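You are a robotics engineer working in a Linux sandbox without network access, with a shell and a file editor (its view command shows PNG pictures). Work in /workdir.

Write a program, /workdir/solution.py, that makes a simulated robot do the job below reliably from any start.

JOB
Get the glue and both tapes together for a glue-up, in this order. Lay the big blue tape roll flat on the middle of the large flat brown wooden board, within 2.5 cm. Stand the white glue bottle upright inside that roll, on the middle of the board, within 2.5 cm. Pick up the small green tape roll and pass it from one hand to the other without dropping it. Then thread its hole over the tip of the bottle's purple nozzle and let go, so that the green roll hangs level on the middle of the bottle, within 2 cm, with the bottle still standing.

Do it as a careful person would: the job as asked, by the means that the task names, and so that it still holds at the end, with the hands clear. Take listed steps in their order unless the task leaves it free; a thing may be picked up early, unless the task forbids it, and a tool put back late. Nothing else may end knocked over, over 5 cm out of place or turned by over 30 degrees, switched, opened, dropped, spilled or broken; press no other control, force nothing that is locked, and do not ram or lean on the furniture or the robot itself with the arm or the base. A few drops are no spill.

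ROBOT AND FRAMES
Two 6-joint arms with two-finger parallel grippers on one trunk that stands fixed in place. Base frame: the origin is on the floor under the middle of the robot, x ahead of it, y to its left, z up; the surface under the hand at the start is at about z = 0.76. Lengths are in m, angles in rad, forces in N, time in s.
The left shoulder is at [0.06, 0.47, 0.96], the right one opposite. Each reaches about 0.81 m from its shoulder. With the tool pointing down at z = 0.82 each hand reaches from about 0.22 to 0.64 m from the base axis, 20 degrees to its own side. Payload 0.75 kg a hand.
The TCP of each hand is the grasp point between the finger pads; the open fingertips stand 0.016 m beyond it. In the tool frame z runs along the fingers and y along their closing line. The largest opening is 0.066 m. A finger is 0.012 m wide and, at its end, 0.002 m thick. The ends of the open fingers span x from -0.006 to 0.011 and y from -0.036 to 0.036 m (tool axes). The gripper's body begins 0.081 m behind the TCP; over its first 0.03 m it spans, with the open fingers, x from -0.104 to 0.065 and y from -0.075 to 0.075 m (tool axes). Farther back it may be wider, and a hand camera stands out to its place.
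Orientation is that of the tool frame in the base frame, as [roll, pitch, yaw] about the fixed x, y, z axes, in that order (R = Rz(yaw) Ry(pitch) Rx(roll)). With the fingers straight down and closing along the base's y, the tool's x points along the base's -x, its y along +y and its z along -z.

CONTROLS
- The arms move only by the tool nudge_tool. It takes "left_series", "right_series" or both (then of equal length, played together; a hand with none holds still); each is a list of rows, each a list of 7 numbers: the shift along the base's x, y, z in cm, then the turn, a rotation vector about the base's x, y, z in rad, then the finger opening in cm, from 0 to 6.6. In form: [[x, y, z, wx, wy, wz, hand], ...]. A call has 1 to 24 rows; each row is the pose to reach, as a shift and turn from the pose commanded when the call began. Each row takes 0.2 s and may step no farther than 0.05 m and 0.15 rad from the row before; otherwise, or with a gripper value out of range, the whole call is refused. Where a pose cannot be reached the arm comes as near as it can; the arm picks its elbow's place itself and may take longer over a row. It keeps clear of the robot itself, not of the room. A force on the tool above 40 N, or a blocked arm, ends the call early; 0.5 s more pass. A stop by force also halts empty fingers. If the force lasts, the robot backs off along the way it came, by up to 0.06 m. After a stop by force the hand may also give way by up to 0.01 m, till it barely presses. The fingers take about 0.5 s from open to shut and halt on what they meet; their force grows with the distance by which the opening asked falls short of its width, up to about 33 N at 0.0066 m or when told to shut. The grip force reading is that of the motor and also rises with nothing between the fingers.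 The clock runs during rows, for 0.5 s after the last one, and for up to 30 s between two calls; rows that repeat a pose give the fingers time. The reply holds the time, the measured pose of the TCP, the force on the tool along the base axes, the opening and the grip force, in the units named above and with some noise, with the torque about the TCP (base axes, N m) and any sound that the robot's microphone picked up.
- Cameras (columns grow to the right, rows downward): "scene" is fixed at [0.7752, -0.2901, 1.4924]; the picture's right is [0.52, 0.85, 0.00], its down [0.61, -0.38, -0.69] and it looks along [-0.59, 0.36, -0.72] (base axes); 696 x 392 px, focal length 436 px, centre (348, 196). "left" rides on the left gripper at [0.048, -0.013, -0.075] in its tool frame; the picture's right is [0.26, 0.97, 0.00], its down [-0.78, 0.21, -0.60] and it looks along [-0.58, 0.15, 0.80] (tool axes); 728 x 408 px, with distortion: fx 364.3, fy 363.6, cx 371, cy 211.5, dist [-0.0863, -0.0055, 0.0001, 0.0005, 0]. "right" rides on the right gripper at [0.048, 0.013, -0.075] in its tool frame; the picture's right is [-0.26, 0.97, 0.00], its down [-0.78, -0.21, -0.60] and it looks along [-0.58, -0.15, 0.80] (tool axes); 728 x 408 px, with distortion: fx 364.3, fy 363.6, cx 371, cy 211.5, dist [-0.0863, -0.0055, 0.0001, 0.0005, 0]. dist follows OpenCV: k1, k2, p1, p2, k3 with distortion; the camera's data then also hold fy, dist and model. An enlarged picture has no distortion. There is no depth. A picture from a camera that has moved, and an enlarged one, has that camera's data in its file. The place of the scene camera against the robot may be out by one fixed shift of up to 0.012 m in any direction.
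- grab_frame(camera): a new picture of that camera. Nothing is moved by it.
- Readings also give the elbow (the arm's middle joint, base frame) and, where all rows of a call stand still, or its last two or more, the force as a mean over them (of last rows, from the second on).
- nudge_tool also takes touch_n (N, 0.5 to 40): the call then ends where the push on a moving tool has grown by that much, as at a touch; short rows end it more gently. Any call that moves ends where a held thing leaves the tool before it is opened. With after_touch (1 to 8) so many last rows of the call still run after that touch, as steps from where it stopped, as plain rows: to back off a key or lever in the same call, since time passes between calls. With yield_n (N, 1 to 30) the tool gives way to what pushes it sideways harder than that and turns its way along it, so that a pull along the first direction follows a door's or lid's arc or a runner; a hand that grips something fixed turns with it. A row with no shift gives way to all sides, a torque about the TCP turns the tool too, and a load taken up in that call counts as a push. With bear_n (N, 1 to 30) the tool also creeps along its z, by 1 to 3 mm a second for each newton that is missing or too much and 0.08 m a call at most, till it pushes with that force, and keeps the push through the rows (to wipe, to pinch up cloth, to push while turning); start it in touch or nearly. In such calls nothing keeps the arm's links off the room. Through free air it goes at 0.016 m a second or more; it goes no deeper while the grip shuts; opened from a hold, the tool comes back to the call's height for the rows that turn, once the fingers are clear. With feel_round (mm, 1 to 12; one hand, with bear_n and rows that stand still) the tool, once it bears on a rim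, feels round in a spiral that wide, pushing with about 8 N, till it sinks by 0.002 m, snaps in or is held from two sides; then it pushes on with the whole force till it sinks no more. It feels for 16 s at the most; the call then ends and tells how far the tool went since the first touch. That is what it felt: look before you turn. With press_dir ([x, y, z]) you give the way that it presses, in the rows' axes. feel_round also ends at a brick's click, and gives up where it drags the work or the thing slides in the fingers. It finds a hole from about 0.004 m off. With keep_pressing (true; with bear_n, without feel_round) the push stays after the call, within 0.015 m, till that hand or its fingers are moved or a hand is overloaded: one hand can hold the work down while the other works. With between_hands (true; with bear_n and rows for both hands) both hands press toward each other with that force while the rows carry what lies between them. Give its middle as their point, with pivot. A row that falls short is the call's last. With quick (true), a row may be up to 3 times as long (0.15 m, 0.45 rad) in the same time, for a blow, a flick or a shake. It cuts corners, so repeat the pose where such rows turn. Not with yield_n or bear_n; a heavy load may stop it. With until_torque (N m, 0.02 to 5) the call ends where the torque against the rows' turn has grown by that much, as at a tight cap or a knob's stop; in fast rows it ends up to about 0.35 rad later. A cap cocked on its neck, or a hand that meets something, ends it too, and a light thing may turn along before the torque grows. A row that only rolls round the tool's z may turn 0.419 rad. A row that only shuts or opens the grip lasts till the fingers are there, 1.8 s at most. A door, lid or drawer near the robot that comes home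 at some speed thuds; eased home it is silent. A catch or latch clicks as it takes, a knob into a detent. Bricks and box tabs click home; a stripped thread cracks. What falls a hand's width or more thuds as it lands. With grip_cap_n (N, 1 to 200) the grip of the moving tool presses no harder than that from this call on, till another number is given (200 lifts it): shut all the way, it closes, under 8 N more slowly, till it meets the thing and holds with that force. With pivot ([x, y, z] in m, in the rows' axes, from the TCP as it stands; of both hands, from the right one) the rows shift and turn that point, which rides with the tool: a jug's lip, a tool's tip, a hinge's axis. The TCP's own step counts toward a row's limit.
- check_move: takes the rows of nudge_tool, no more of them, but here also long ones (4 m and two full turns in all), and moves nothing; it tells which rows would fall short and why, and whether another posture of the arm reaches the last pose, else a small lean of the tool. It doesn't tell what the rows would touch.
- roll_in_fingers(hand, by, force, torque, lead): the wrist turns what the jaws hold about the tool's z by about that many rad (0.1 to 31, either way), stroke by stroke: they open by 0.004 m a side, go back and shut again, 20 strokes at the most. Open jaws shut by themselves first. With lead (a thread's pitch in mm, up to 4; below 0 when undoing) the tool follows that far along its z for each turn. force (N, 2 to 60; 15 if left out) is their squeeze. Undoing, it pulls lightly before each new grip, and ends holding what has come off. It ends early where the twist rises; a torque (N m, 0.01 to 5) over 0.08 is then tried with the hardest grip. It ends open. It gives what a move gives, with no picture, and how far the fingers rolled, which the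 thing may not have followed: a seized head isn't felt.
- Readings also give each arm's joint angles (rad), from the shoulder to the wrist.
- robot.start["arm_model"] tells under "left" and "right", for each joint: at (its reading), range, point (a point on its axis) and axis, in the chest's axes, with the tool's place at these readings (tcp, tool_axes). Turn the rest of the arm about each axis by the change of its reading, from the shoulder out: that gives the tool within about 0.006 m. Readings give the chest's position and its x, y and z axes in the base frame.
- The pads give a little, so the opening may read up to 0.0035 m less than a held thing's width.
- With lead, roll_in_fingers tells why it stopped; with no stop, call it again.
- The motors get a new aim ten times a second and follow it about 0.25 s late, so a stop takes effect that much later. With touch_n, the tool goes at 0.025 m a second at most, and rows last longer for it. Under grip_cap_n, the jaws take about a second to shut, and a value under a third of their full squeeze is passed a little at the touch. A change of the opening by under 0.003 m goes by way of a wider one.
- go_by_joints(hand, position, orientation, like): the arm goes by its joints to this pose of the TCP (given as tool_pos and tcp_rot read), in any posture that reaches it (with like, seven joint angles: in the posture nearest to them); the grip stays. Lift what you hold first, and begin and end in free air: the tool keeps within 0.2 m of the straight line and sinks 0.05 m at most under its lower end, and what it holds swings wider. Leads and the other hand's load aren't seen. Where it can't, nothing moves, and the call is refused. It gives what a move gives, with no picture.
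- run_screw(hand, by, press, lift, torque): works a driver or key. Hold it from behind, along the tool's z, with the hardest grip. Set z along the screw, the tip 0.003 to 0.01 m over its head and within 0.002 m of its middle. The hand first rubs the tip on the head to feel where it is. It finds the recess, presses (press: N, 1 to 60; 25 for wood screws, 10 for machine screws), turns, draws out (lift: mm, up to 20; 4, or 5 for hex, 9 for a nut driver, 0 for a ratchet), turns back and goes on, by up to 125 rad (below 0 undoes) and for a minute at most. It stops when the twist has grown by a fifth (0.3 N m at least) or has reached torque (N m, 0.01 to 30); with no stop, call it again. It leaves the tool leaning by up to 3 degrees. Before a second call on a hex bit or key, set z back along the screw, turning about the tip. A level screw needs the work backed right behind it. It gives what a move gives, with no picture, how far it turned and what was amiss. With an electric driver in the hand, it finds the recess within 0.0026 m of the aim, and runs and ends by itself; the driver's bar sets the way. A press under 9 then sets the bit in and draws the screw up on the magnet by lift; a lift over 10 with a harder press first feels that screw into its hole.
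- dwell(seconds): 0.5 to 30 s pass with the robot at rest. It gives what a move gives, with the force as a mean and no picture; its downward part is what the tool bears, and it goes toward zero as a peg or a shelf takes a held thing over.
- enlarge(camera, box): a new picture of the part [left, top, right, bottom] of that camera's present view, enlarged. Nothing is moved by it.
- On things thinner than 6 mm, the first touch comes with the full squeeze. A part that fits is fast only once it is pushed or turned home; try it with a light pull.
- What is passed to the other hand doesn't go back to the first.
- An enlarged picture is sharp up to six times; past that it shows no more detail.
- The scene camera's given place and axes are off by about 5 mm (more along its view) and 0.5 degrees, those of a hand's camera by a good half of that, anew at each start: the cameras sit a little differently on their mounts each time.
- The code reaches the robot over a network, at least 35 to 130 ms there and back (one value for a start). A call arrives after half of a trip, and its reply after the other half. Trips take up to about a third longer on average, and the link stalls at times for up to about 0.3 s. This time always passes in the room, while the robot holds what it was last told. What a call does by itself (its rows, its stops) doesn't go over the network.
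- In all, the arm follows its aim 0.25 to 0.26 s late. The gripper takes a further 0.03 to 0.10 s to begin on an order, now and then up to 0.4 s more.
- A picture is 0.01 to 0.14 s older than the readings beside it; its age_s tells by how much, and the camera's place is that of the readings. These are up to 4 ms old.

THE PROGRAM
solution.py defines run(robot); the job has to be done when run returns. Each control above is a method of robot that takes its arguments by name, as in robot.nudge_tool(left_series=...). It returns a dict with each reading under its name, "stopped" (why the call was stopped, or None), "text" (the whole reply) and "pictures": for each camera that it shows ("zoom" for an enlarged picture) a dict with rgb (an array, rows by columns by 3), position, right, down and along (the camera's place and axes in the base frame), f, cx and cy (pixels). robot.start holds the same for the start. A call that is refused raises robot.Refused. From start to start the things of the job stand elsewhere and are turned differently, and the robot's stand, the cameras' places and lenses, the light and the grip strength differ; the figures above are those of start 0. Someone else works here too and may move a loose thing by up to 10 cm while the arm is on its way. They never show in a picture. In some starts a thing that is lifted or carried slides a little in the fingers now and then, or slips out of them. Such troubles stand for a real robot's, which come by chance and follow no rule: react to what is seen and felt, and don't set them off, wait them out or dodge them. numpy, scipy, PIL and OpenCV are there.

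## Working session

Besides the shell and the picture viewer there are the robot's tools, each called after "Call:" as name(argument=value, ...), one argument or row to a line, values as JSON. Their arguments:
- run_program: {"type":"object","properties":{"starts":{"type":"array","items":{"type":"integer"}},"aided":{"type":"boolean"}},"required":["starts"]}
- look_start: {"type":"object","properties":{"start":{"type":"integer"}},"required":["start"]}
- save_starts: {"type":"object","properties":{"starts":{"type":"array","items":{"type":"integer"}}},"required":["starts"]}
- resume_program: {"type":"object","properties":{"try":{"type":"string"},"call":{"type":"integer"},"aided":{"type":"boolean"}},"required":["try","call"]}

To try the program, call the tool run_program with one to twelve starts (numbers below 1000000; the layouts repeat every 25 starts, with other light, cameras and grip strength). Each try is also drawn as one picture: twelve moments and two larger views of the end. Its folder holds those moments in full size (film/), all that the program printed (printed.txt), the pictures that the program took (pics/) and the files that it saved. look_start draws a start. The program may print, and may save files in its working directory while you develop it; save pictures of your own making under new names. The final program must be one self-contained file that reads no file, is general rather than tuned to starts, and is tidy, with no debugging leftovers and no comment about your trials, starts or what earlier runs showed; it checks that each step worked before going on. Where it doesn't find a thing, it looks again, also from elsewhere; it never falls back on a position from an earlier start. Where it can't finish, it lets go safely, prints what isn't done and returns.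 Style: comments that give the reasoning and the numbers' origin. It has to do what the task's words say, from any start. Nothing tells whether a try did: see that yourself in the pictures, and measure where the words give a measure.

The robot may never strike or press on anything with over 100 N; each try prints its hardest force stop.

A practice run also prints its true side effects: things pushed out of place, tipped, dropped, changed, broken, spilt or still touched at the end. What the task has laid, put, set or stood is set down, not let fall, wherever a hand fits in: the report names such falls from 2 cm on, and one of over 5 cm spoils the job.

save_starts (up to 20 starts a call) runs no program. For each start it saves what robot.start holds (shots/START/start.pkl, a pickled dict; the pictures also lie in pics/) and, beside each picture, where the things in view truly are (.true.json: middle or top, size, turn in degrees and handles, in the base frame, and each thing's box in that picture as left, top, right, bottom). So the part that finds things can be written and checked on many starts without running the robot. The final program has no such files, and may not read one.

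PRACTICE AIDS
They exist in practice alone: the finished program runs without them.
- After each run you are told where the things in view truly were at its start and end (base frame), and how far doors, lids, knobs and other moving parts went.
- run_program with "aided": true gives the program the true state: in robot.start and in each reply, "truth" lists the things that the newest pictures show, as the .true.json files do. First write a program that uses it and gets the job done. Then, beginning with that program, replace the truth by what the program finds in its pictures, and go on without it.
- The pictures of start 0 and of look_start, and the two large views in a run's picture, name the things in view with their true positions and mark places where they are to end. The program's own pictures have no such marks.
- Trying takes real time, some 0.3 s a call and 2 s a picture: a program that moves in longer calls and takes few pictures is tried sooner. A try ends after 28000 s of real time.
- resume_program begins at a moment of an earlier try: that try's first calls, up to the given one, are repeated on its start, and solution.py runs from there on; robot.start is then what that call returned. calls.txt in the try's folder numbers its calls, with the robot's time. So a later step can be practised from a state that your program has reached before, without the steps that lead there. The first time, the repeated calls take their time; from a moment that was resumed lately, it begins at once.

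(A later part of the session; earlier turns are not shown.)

```bash
cd /workdir; ls; wc -l dev/src/*.py; cat dev/build.py; ls dev
```

```text
dev
pics
runs
shots
solution.py
start0
  122 dev/src/a_geom.py
   78 dev/src/b_things.py
  293 dev/src/c_vision.py
  235 dev/src/d_arm.py
  318 dev/src/e_world.py
  267 dev/src/f_plan.py
  314 dev/src/g_job.py
 1627 total
import glob,sys
s=''.join(open(f).read() for f in sorted(glob.glob('/workdir/dev/src/*.py')))
for extra in sys.argv[1:]: s+=open('/workdir/dev/%s.py'%extra).read()
open('/workdir/solution.py','w').write(s); compile(s,'solution.py','exec'); print(len(s.splitlines()),'lines')
an1.py
an10.py
an11.py
an12.py
an2.py
an3.py
an4.py
an5.py
an6.py
an7.py
an8.py
an9.py
build.py
col.py
debug.py
ed.py
exp1.py
exp2.py
exp3.py
fake.py
fit5.pkl
fr.npy
hands.pkl
kin.py
lib.py
m0.png
m18.png
m27.png
m36.png
m9.png
mkres.py
mont.py
mounts.pkl
src
src_v1
src_v2
summ.py
t.png
t1.py
t2.png
t2.py
t3.py
t4.py
tile.py
x1.py
x2.py
x3.py
```

```bash
cd /workdir; cat dev/src/a_geom.py dev/src/b_things.py dev/src/c_vision.py
```

```text
import itertools
from contextlib import suppress

import cv2
import numpy as np
from scipy.spatial.transform import Rotation

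DEG = np.pi / 180
UP = np.array([0.0, 0.0, 1.0])
HANDS = ("left", "right")
OTHER = {"left": "right", "right": "left"}
BENCH_Z = 0.76          # height of the bench top, from the job's description
OPEN = 0.066            # the largest opening of the fingers


# ---------------------------------------------------------------------------------------------
# Poses are 4 x 4 matrices. A small move is six numbers: a shift and a rotation vector, both in
# base axes, the turn being about the pose's own origin (as in the rows of nudge_tool).
# ---------------------------------------------------------------------------------------------

def rot(vector):
    return Rotation.from_rotvec(vector).as_matrix()


def rot_x(a):
    c, s = np.cos(a), np.sin(a)
    return np.array([[1, 0, 0], [0, c, -s], [0, s, c]])


def rot_y(a):
    c, s = np.cos(a), np.sin(a)
    return np.array([[c, 0, s], [0, 1, 0], [-s, 0, c]])


def rot_z(a):
    c, s = np.cos(a), np.sin(a)
    return np.array([[c, -s, 0], [s, c, 0], [0, 0, 1]])


def pose(position=(0, 0, 0), axes=np.eye(3)):
    T = np.eye(4)
    T[:3, :3], T[:3, 3] = axes, position
    return T


def inverse(T):
    return pose(-T[:3, :3].T @ T[:3, 3], T[:3, :3].T)


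def to_world(T, points):
    return points @ T[:3, :3].T + T[:3, 3]


def to_local(T, points):
    return (points - T[:3, 3]) @ T[:3, :3]


def shifted(T, shift):
    return pose(T[:3, 3] + shift, T[:3, :3])


def moved(T, move):
    return pose(T[:3, 3] + move[:3], rot(move[3:]) @ T[:3, :3])


def move_between(start, end):
    turn = Rotation.from_matrix(end[:3, :3] @ start[:3, :3].T).as_rotvec()
    return np.r_[end[:3, 3] - start[:3, 3], turn]


def lever(arm):
    """Turns a small move of a rigid body at one point into that at a point `arm` away from it."""
    A = np.eye(6)
    A[:3, 3:] = np.cross(arm, np.eye(3))
    return A


def roll_pitch_yaw(T):
    yaw = np.arctan2(T[1, 0], T[0, 0])
    R = rot_z(-yaw) @ T[:3, :3]
    return [float(np.arctan2(-R[1, 2], R[1, 1])), float(np.arctan2(-R[2, 0], R[0, 0])), float(yaw)]


def norm(v):
    return np.linalg.norm(v, axis=-1)


def heading(v):
    return np.arctan2(v[1], v[0])


def lean(T):
    """The angle between a pose's z axis and the vertical."""
    return np.arccos(np.clip(T[2, 2], -1, 1))


def levelled(T):
    """The pose turned the shortest way so that its z axis points up."""
    axis = np.cross(T[:3, 2], UP)
    return moved(T, np.r_[0, 0, 0, axis / (norm(axis) + 1e-12) * lean(T)])


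def outside(*gaps):
    """Distance to a solid, from the distances beyond its faces that stand at right angles."""
    gaps = np.stack(gaps)
    return np.sqrt((np.maximum(gaps, 0) ** 2).sum(0)) + np.minimum(gaps.max(0), 0)


def box_distance(points, low, high):
    return outside(*np.moveaxis(np.maximum(np.array(low) - points, points - np.array(high)), -1, 0))


def rod_distance(points, a, b, radius):
    along = np.clip((points - a) @ (b - a) / ((b - a) @ (b - a)), 0, 1)
    return norm(points - a - along[..., None] * (b - a)) - radius


def oval(half_x, half_y, z, power=2.0, count=64):
    """Points on a level superellipse (power 2: an ellipse)."""
    a = np.linspace(0, 2 * np.pi, count, endpoint=False)
    radius = (np.abs(np.cos(a)) ** power + np.abs(np.sin(a)) ** power) ** (-1 / power)
    return np.stack([half_x * radius * np.cos(a), half_y * radius * np.sin(a), np.full(count, z)], 1)


# ---------------------------------------------------------------------------------------------
# The things of the job. Each has convex parts of one colour (for its outline in a picture) and
# a distance function (for what it hides and what may touch it). Its origin is the middle of its
# underside. The sizes were measured on the things themselves.
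# ---------------------------------------------------------------------------------------------

def stances(count, span, lift=0.0):
    """Ways to rest on a surface, at headings over the span: upright, or on the side with the origin lifted."""
    return [pose(UP * lift, rot_z(turn) @ rot_x(np.pi / 2 * (lift > 0))) for turn in np.arange(count) * span / count]


class Roll:
    def __init__(self, colour, radius, core, hole, height):
        self.colour, self.radius, self.core, self.hole, self.height = colour, radius, core, hole, height
        self.wall = (radius + hole) / 2     # radius of the middle of the wall
        self.mark = np.array([0, 0, height])
        self.upright, self.fallen = stances(1, 0), stances(8, np.pi, radius)
        self.parts = [(colour, np.vstack([oval(radius, radius, z) for z in (0, height)]))]

    def distance(self, p):
        return outside(np.abs(norm(p[..., :2]) - self.wall) - (self.radius - self.hole) / 2,
                       np.abs(p[..., 2] - self.height / 2) - self.height / 2)

    def face_toward(self, eye):
        """The height of the flat face nearer to an eye, and the angle at which the eye stands over it."""
        above = eye[2] - self.height / 2
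        return self.height * (above > 0), (abs(above) - self.height / 2) / norm(eye)


class Board:
    upright, fallen = stances(6, np.pi), []
    colour, radius, height = "wood", 0.092, 0.020
    half = (0.080, 0.045)
    mark = np.array([0, 0, height])
    parts = [("wood", np.array(list(itertools.product((-half[0], half[0]), (-half[1], half[1]), (0, height)))))]

    def distance(self, p):
        return box_distance(p, (-self.half[0], -self.half[1], 0), (*self.half, self.height))


class Bottle:
    upright, fallen = stances(3, np.pi), stances(24, 2 * np.pi, 0.0211)
    colour, radius, height = "purple", 0.034, 0.174
    # Height, half width, half depth and superellipse power, from the foot up.
    body = np.array([[0.0, 0.0297, 0.0160, 2.56], [0.0045, 0.0331, 0.0211, 2.56], [0.0912, 0.0331, 0.0211, 2.56],
                     [0.0985, 0.0317, 0.0201, 2.6], [0.128, 0.0122, 0.0122, 2.0]])
    # Height and radius.
    cap = np.array([[0.1322, 0.0146], [0.1469, 0.0146], [0.1515, 0.0073]])
    nozzle = np.array([[0.1515, 0.0073], [0.174, 0.0033]])
    mark = np.array([0, 0, 0.148])          # about the middle of all that is purple on top

    def __init__(self):
        self.parts = [("purple", np.vstack([oval(r, r, z) for z, r in self.cap])),
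                      ("purple", np.vstack([oval(r, r, z, count=32) for z, r in self.nozzle])),
                      ("white", np.vstack([oval(a, b, z, power) for z, a, b, power in self.body]))]

    def distance(self, p):
        z, across = p[..., 2], norm(p[..., :2]) + 1e-9
        a, b, power = (np.interp(z, self.body[:, 0], self.body[:, k]) for k in (1, 2, 3))
        scale = (np.abs(p[..., 0] / a) ** power + np.abs(p[..., 1] / b) ** power) ** (1 / power) + 1e-9
        top = np.vstack([self.cap, self.nozzle[1:]])
        return np.minimum(outside(across * (1 - 1 / scale), np.maximum(-z, z - top[0, 0])),
                          outside(across - np.interp(z, *top.T), np.maximum(top[0, 0] - z, z - self.height)))

    @staticmethod
    def plain(p):
        """False where the dark labels on the two broad faces make the outline unusable."""
        return (p[:, 2] < 0.006) | (p[:, 2] > 0.087) | (np.abs(p[:, 0]) > 0.031)


SHAPES = {"blue": Roll("blue", 0.056, 0.041, 0.038, 0.025),
          "green": Roll("green", 0.031, 0.0203, 0.0175, 0.019),
          "board": Board(), "bottle": Bottle()}
BASES = {"blue": {"board"}, "green": {"board", "blue"}, "board": set(), "bottle": {"board"}}    # what each may lie on
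GREEN_SEAT = 0.121      # the height on the bottle at which its shoulder gets as wide as the green roll's hole
LABELS = {"blue": "blue roll", "green": "green roll", "board": "board", "bottle": "glue bottle"}


# ---------------------------------------------------------------------------------------------
# Seeing: the things' outlines are fitted to colour edges in all pictures of one moment at once.
# The poses of the things and of the hands that carry the cameras are solved for together, so
# the degrees by which a hand lies off its readings are measured instead of trusted.
# ---------------------------------------------------------------------------------------------

# Hue range (degrees) and least saturation of each colour, wide enough for the cameras' casts.
COLOURS = {"blue": (203, 240, 0.24), "green": (88, 165, 0.19), "purple": (248, 305, 0.22), "wood": (6, 38, 0.22)}
GRAZING = 0.15          # seen at a flatter angle than this, a roll's face mirrors the room and has no colour


def ramp(x, zero, one):
    return np.clip((x - zero) / (one - zero), 0, 1)


def sample(image, pixels):
    pixels = pixels.astype(np.float32)
    return cv2.remap(image, pixels[..., 0], pixels[..., 1], cv2.INTER_LINEAR, borderMode=cv2.BORDER_REPLICATE)


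class View:
    """A picture without distortion, from a camera that sits at `mount` on the named carrier."""

    def __init__(self, picture, carrier, mount):
        self.carrier, self.mount = carrier, mount
        self.rgb = picture["rgb"].astype(np.float32) / 255
        self.size = np.array(self.rgb.shape[1::-1])
        self.f = picture["f"]
        # The given centre counts from the picture's corner; arrays count from the first pixel's middle.
        self.centre = np.array([picture["cx"], picture["cy"]]) - 0.5
        self.maps = {}

    def camera(self, poses):
        return poses[self.carrier] @ self.mount

    def project(self, camera, points):
        p = to_local(camera, points)
        return self.centre + self.f * p[..., :2] / np.maximum(p[..., 2:], 1e-3), p[..., 2]

    def ray(self, camera, pixel):
        return camera[:3, :3] @ np.r_[(pixel - self.centre) / self.f, 1]

    def contains(self, pixels, border=0):
        return np.all((pixels >= border) & (pixels <= self.size - 1 - border), axis=-1)

    def colour(self, name, scale=1.0):
        """How much each pixel of the scaled picture has the colour, from 0 to 1."""
        if (name, scale) not in self.maps and scale < 1:
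            self.maps[name, scale] = cv2.resize(self.colour(name), None, fx=scale, fy=scale, interpolation=cv2.INTER_AREA)
        if (name, scale) not in self.maps:
            smooth = cv2.GaussianBlur(self.rgb, (0, 0), 0.7)
            hue, saturation, value = cv2.split(cv2.cvtColor(smooth, cv2.COLOR_RGB2HSV))
            if name == "white":
                score = smooth.min(2) * ramp(saturation, 0.36, 0.24)
            else:
                low, high, least = COLOURS[name]
                score = (ramp(hue, low - 5, low + 5) * ramp(hue, high + 5, high - 5)
                         * ramp(saturation, least - 0.05, least + 0.05) * ramp(saturation * value, 0.025, 0.055))
            self.maps[name, scale] = score.astype(np.float32)
        return self.maps[name, scale]


def camera_pose(picture):
    axes = np.stack([picture["right"], picture["down"], picture["along"]], 1)
    return pose(picture["position"], Rotation.from_matrix(axes).as_matrix())


def loop_points(corners, pixels, depth, count):
    """Points spread along a closed outline, and its outward normals in the picture."""
    sides = np.roll(pixels, -1, 0) - pixels
    lengths = norm(sides) + 1e-9
    ends = np.cumsum(lengths)
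    count = int(np.clip(ends[-1] / 3, 16, count))
    at = (np.arange(count) + 0.5) * ends[-1] / count
    i = np.searchsorted(ends, at)
    j = (i + 1) % len(pixels)
    t = 1 - (ends[i] - at) / lengths[i]
    t = t * depth[i] / (t * depth[i] + (1 - t) * depth[j])     # even steps in the picture, not in space
    normals = np.stack([sides[i, 1], -sides[i, 0]], 1) / lengths[i, None]
    normals *= np.sign(((pixels[i] - pixels.mean(0)) * normals).sum(1))[:, None]
    return corners[i] + t[:, None] * (corners[j] - corners[i]), normals


def silhouette(view, camera, shape, T):
    """The loops that bound a thing's colours: (colour, corners, pixels, depths, +1 or -1 for a hole)."""
    loops = []
    for colour, corners in shape.parts:
        pixels, depth = view.project(camera, to_world(T, corners))
        if depth.min() < 0.008:
            return []
        hull = cv2.convexHull(pixels.astype(np.float32), returnPoints=False)[:, 0]
        loops.append((colour, corners[hull], pixels[hull], depth[hull], 1))
    if isinstance(shape, Roll):
        face, elevation = shape.face_toward(to_local(T, camera[:3, 3]))
        if elevation > GRAZING:             # the rim of the cardboard core
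            corners = oval(shape.core, shape.core, face)
            loops.append((shape.colour, corners, *view.project(camera, to_world(T, corners)), -1))
    return loops


def outline(view, poses, name, solids=()):
    """Per colour, the points of a thing's outline (in its own frame) that this view can show,
    with their normals pointing away from the colour. `solids` are distance functions of
    whatever may stand in front."""
    shape, T, camera = SHAPES[name], poses[name], view.camera(poses)
    loops, pieces = silhouette(view, camera, shape, T), []
    for k, (colour, corners, pixels, depth, side) in enumerate(loops):
        points, normals = loop_points(corners, pixels, depth, 140)
        at, _ = view.project(camera, to_world(T, points))
        keep = view.contains(at, 5)
        if name == "bottle":
            for other in {0, 1} - {k}:      # cap and nozzle merge with each other and cover the body
                hull = loops[other][2].astype(np.float32)
                keep &= np.array([cv2.pointPolygonTest(hull, tuple(p), True) < -2 for p in at])
            if colour == "white":
                keep &= shape.plain(points)
        if isinstance(shape, Roll):
            face, elevation = shape.face_toward(to_local(T, camera[:3, 3]))
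            keep &= (np.abs(points[:, 2] - face) > 0.0005) | (not 0 < elevation < GRAZING)
        keep[keep] = ~hidden(to_world(T, points[keep]), camera[:3, 3], solids)
        if keep.any():
            pieces.append((colour, points[keep], side * normals[keep]))
    return pieces


def hidden(points, eye, solids):
    """Which points' lines of sight pass through a solid (stepping by the distance to the nearest)."""
    blocked = np.zeros(len(points), bool)
    if len(points) and solids:
        length = norm(eye - points)
        way, t = (eye - points) / length[:, None], np.full(len(points), 0.004)
        for _ in range(24):
            gap = np.min([solid(points + way * t[:, None]) for solid in solids], 0)
            blocked |= (gap < 0.0005) & (t < length - 0.02)
            t = np.minimum(t + np.maximum(gap, 0.002), length)
    return blocked


def find_edges(view, colour, pixels, normals, reach):
    """Along each normal, the offset of the nearest clear end of the colour, and whether there is one."""
    steps = np.arange(-reach - 4, reach + 5)
    across = np.stack([-normals[:, 1], normals[:, 0]], 1)

    def profile(image, offsets):
        line = pixels[:, None] + offsets[..., None] * normals[:, None]
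        return np.mean([sample(image, line + k * across[:, None]) for k in (-1.2, 0, 1.2)], 0)

    # White differs from its background by brightness alone; a quarter of the range is a clear step.
    level = profile(view.colour(colour), steps[None]) * (4 if colour == "white" else 1)
    inner = (level[:, :-8] + level[:, 1:-7] + level[:, 2:-6] + level[:, 3:-5]) / 4
    outer = (level[:, 5:-3] + level[:, 6:-2] + level[:, 7:-1] + level[:, 8:]) / 4
    drop = inner - outer
    padded = np.pad(drop, ((0, 0), (1, 1)), constant_values=np.inf)
    peak = (drop >= padded[:, :-2]) & (drop >= padded[:, 2:]) & (drop > 0.45)
    merit = np.where(peak, np.minimum(drop, 1) - 0.5 * np.abs(steps[4:-4]) / reach, -9)
    coarse = steps[4:-4][merit.argmax(1)]
    # The edge lies where the picture is half way between the colours on its two sides.
    fine = np.arange(-3, 3.1, 0.5)
    rgb = profile(view.rgb, coarse[:, None] + fine)
    contrast = rgb[:, :2].mean(1) - rgb[:, -2:].mean(1)
    share = ((rgb - rgb[:, -2:].mean(1)[:, None]) * contrast[:, None]).sum(2) / (norm(contrast)[:, None] ** 2 + 1e-6)
    return coarse - 3.25 + 0.5 * ramp(share, 0.2, 0.8).sum(1), peak.any(1)


def stencils(view, camera, name, T, scale):
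    """Per colour, a small picture that is positive on the thing and negative in a band around it;
    and where its corner lies in the view, both scaled."""
    loops = silhouette(view, camera, SHAPES[name], T)
    if not loops:
        return {}, None
    pixels = (np.vstack([loop[2] for loop in loops]) + 0.5) * scale - 0.5
    band = max(2, int(0.008 * view.f * scale / loops[0][3].mean()))
    corner = np.floor(pixels.min(0)).astype(int) - band
    size = np.ceil(pixels.max(0)).astype(int) + band + 1 - corner
    if size.max() > 3 * view.size.max() * scale:
        return {}, None
    masks = {}
    for colour, _, loop, _, side in loops:
        mask = masks.setdefault(colour, np.zeros(size[::-1], np.uint8))
        cv2.fillConvexPoly(mask, np.int32(((loop + 0.5) * scale - 0.5 - corner) * 16), int(side > 0), shift=4)
    if "white" in masks:
        masks["white"] &= 1 - masks["purple"]
    result = {}
    for colour, mask in masks.items():
        rim = cv2.dilate(mask, np.ones((2 * band + 1,) * 2, np.uint8)) - mask
        result[colour] = (mask / max(mask.sum(), 1) - 0.7 * rim / max(rim.sum(), 1)).astype(np.float32)
    return result, corner


def match(view, poses, name, reach, grain=0.0015):
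    """The shift (at most `reach` pixels, in steps of `grain` m) that best lays a thing's colours
    on the view, and how well."""
    camera, shape = view.camera(poses), SHAPES[name]
    depth = max(to_local(camera, to_world(poses[name], shape.mark))[2], 0.03)
    scale = min(1.0, 2 ** np.round(np.log2(depth / view.f / grain)))
    weights, corner = stencils(view, camera, name, poses[name], scale)
    if not weights:
        return np.zeros(2), 0.0
    n, score = max(int(reach * scale), 1), 0
    for colour, stencil in weights.items():
        window = cv2.warpAffine(view.colour(colour, scale), np.float32([[1, 0, n - corner[0]], [0, 1, n - corner[1]]]),
                                (stencil.shape[1] + 2 * n, stencil.shape[0] + 2 * n))
        score = score + cv2.matchTemplate(window, stencil, cv2.TM_CCORR)
    offsets = np.stack(np.meshgrid(np.arange(-n, n + 1), np.arange(-n, n + 1)), -1)
    best = np.unravel_index((score - 0.1 * (norm(offsets) / n) ** 2).argmax(), score.shape)
    return offsets[best] / scale, float(score[best])


# Six unknowns each: the bodies' poses, and by how much each arm's joints differ from their readings.
UNKNOWNS = ("scene", *HANDS, *SHAPES, "left joints", "right joints")
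SLOT = {name: slice(6 * k, 6 * k + 6) for k, name in enumerate(UNKNOWNS)}


def slopes(view, poses, name, points, normals):
    """Where points of a thing show, and how they go along the normals as the bodies move."""
    camera, world = view.camera(poses), to_world(poses[name], points)
    at, depth = view.project(camera, world)
    slope = np.c_[view.f * normals, -((at - view.centre) * normals).sum(1)] / depth[:, None] @ camera[:3, :3].T
    J = np.zeros((len(points), 6 * len(UNKNOWNS)))
    for owner, sign in ((name, 1), (view.carrier, -1)):
        J[:, SLOT[owner]] = sign * np.c_[slope, np.cross(world - poses[owner][:3, 3], slope)]
    return at, J


def solve(poses, expected, covariance, marks):
    """Robust least squares for all poses and their covariance, from what was expected and from
    marks. Each mark says that points of a thing lie on given lines in a view:
    (view, name, points, pixels on the lines, the lines' normals, spread in pixels, outlier bound)."""
    stiffness = np.linalg.inv(covariance)
    for _ in range(3):
        H = stiffness.copy()
        g = stiffness @ np.concatenate([move_between(poses[name], expected[name]) if name in poses else np.zeros(6)
                                        for name in UNKNOWNS])
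        for view, name, points, pixels, normals, spread, bound in marks:
            at, J = slopes(view, poses, name, points, normals)
            error = ((pixels - at) * normals).sum(1)
            weight = 1 / (1 + (error / bound) ** 2) ** 2 / spread ** 2
            H += J.T @ (J * weight[:, None])
            g += J.T @ (error * weight)
        step = np.linalg.solve(H, g)
        poses = {name: moved(T, step[SLOT[name]]) for name, T in poses.items()}
    return poses, np.linalg.inv(H)


def fit(expected, covariance, views, names, solids):
    """Fits the poses to the views: first each thing's colours as a whole, where it is least in
    doubt first, then its edges. Gives the poses, their covariance and, for each (view, thing),
    how many outline points found their edge and how many could have."""
    poses, spread, marks = expected, covariance, []

    def pieces(view, name):
        return outline(view, poses, name, solids(poses, view, name))

    def doubt(pair):
        _, J = slopes(pair[0], poses, pair[1], np.array([SHAPES[pair[1]].mark] * 2), np.eye(2))
        return np.sqrt(np.diag(J @ spread @ J.T).max())

    waiting = [(view, name) for view in views for name in names if pieces(view, name)]
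    pairs = list(waiting)
    while waiting:
        view, name = pair = min(waiting, key=doubt)
        waiting.remove(pair)
        if doubt(pair) > 3:
            shift, score = match(view, poses, name, min(3 * doubt(pair) + 6, 250))
            if score > 0.4:
                point = SHAPES[name].mark
                pixel, depth = view.project(view.camera(poses), to_world(poses[name], point))
                marks.append((view, name, np.array([point] * 2), np.array([pixel + shift] * 2), np.eye(2),
                              2 + 0.002 * view.f / depth, 1e4))
                poses, spread = solve(poses, expected, covariance, marks)
    for reach in (20, 14, 9, 6, 4, 4):
        marks, counts = [], []
        for view, name in pairs:
            for colour, points, normals in pieces(view, name):
                pixels, depth = view.project(view.camera(poses), to_world(poses[name], points))
                # No edge is sought beyond 8 mm, where the roll's other rim or a neighbour begins.
                span = int(np.clip(0.008 * view.f / depth.mean(), 3, reach))
                offset, found = find_edges(view, colour, pixels, normals, span)
                # Neighbouring points err alike, so each counts as 1.5 px or 0.6 mm of shape error off.
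                blur = np.hypot(1.0, 0.0004 * view.f / depth.mean())
                marks.append((view, name, points[found], (pixels + offset[:, None] * normals)[found], normals[found],
                              1.5 * blur * (2 if colour == "white" else 1), max(0.4 * span, 1.2 * blur)))
                counts.append(len(points))
        poses, spread = solve(poses, expected, covariance, marks)
    support = {pair: np.zeros(2) for pair in pairs}
    for (view, name, points, pixels, normals, _, bound), count in zip(marks, counts):
        at, _ = view.project(view.camera(poses), to_world(poses[name], points))
        support[view, name] += (np.abs(((pixels - at) * normals).sum(1)) < bound).sum(), count
    # Where most of an outline is not found, the rest is chance or the edge of something in front.
    marks = [mark for mark in marks if support[mark[:2]][0] > 0.45 * support[mark[:2]][1]]
    return *solve(poses, expected, covariance, marks), support
```

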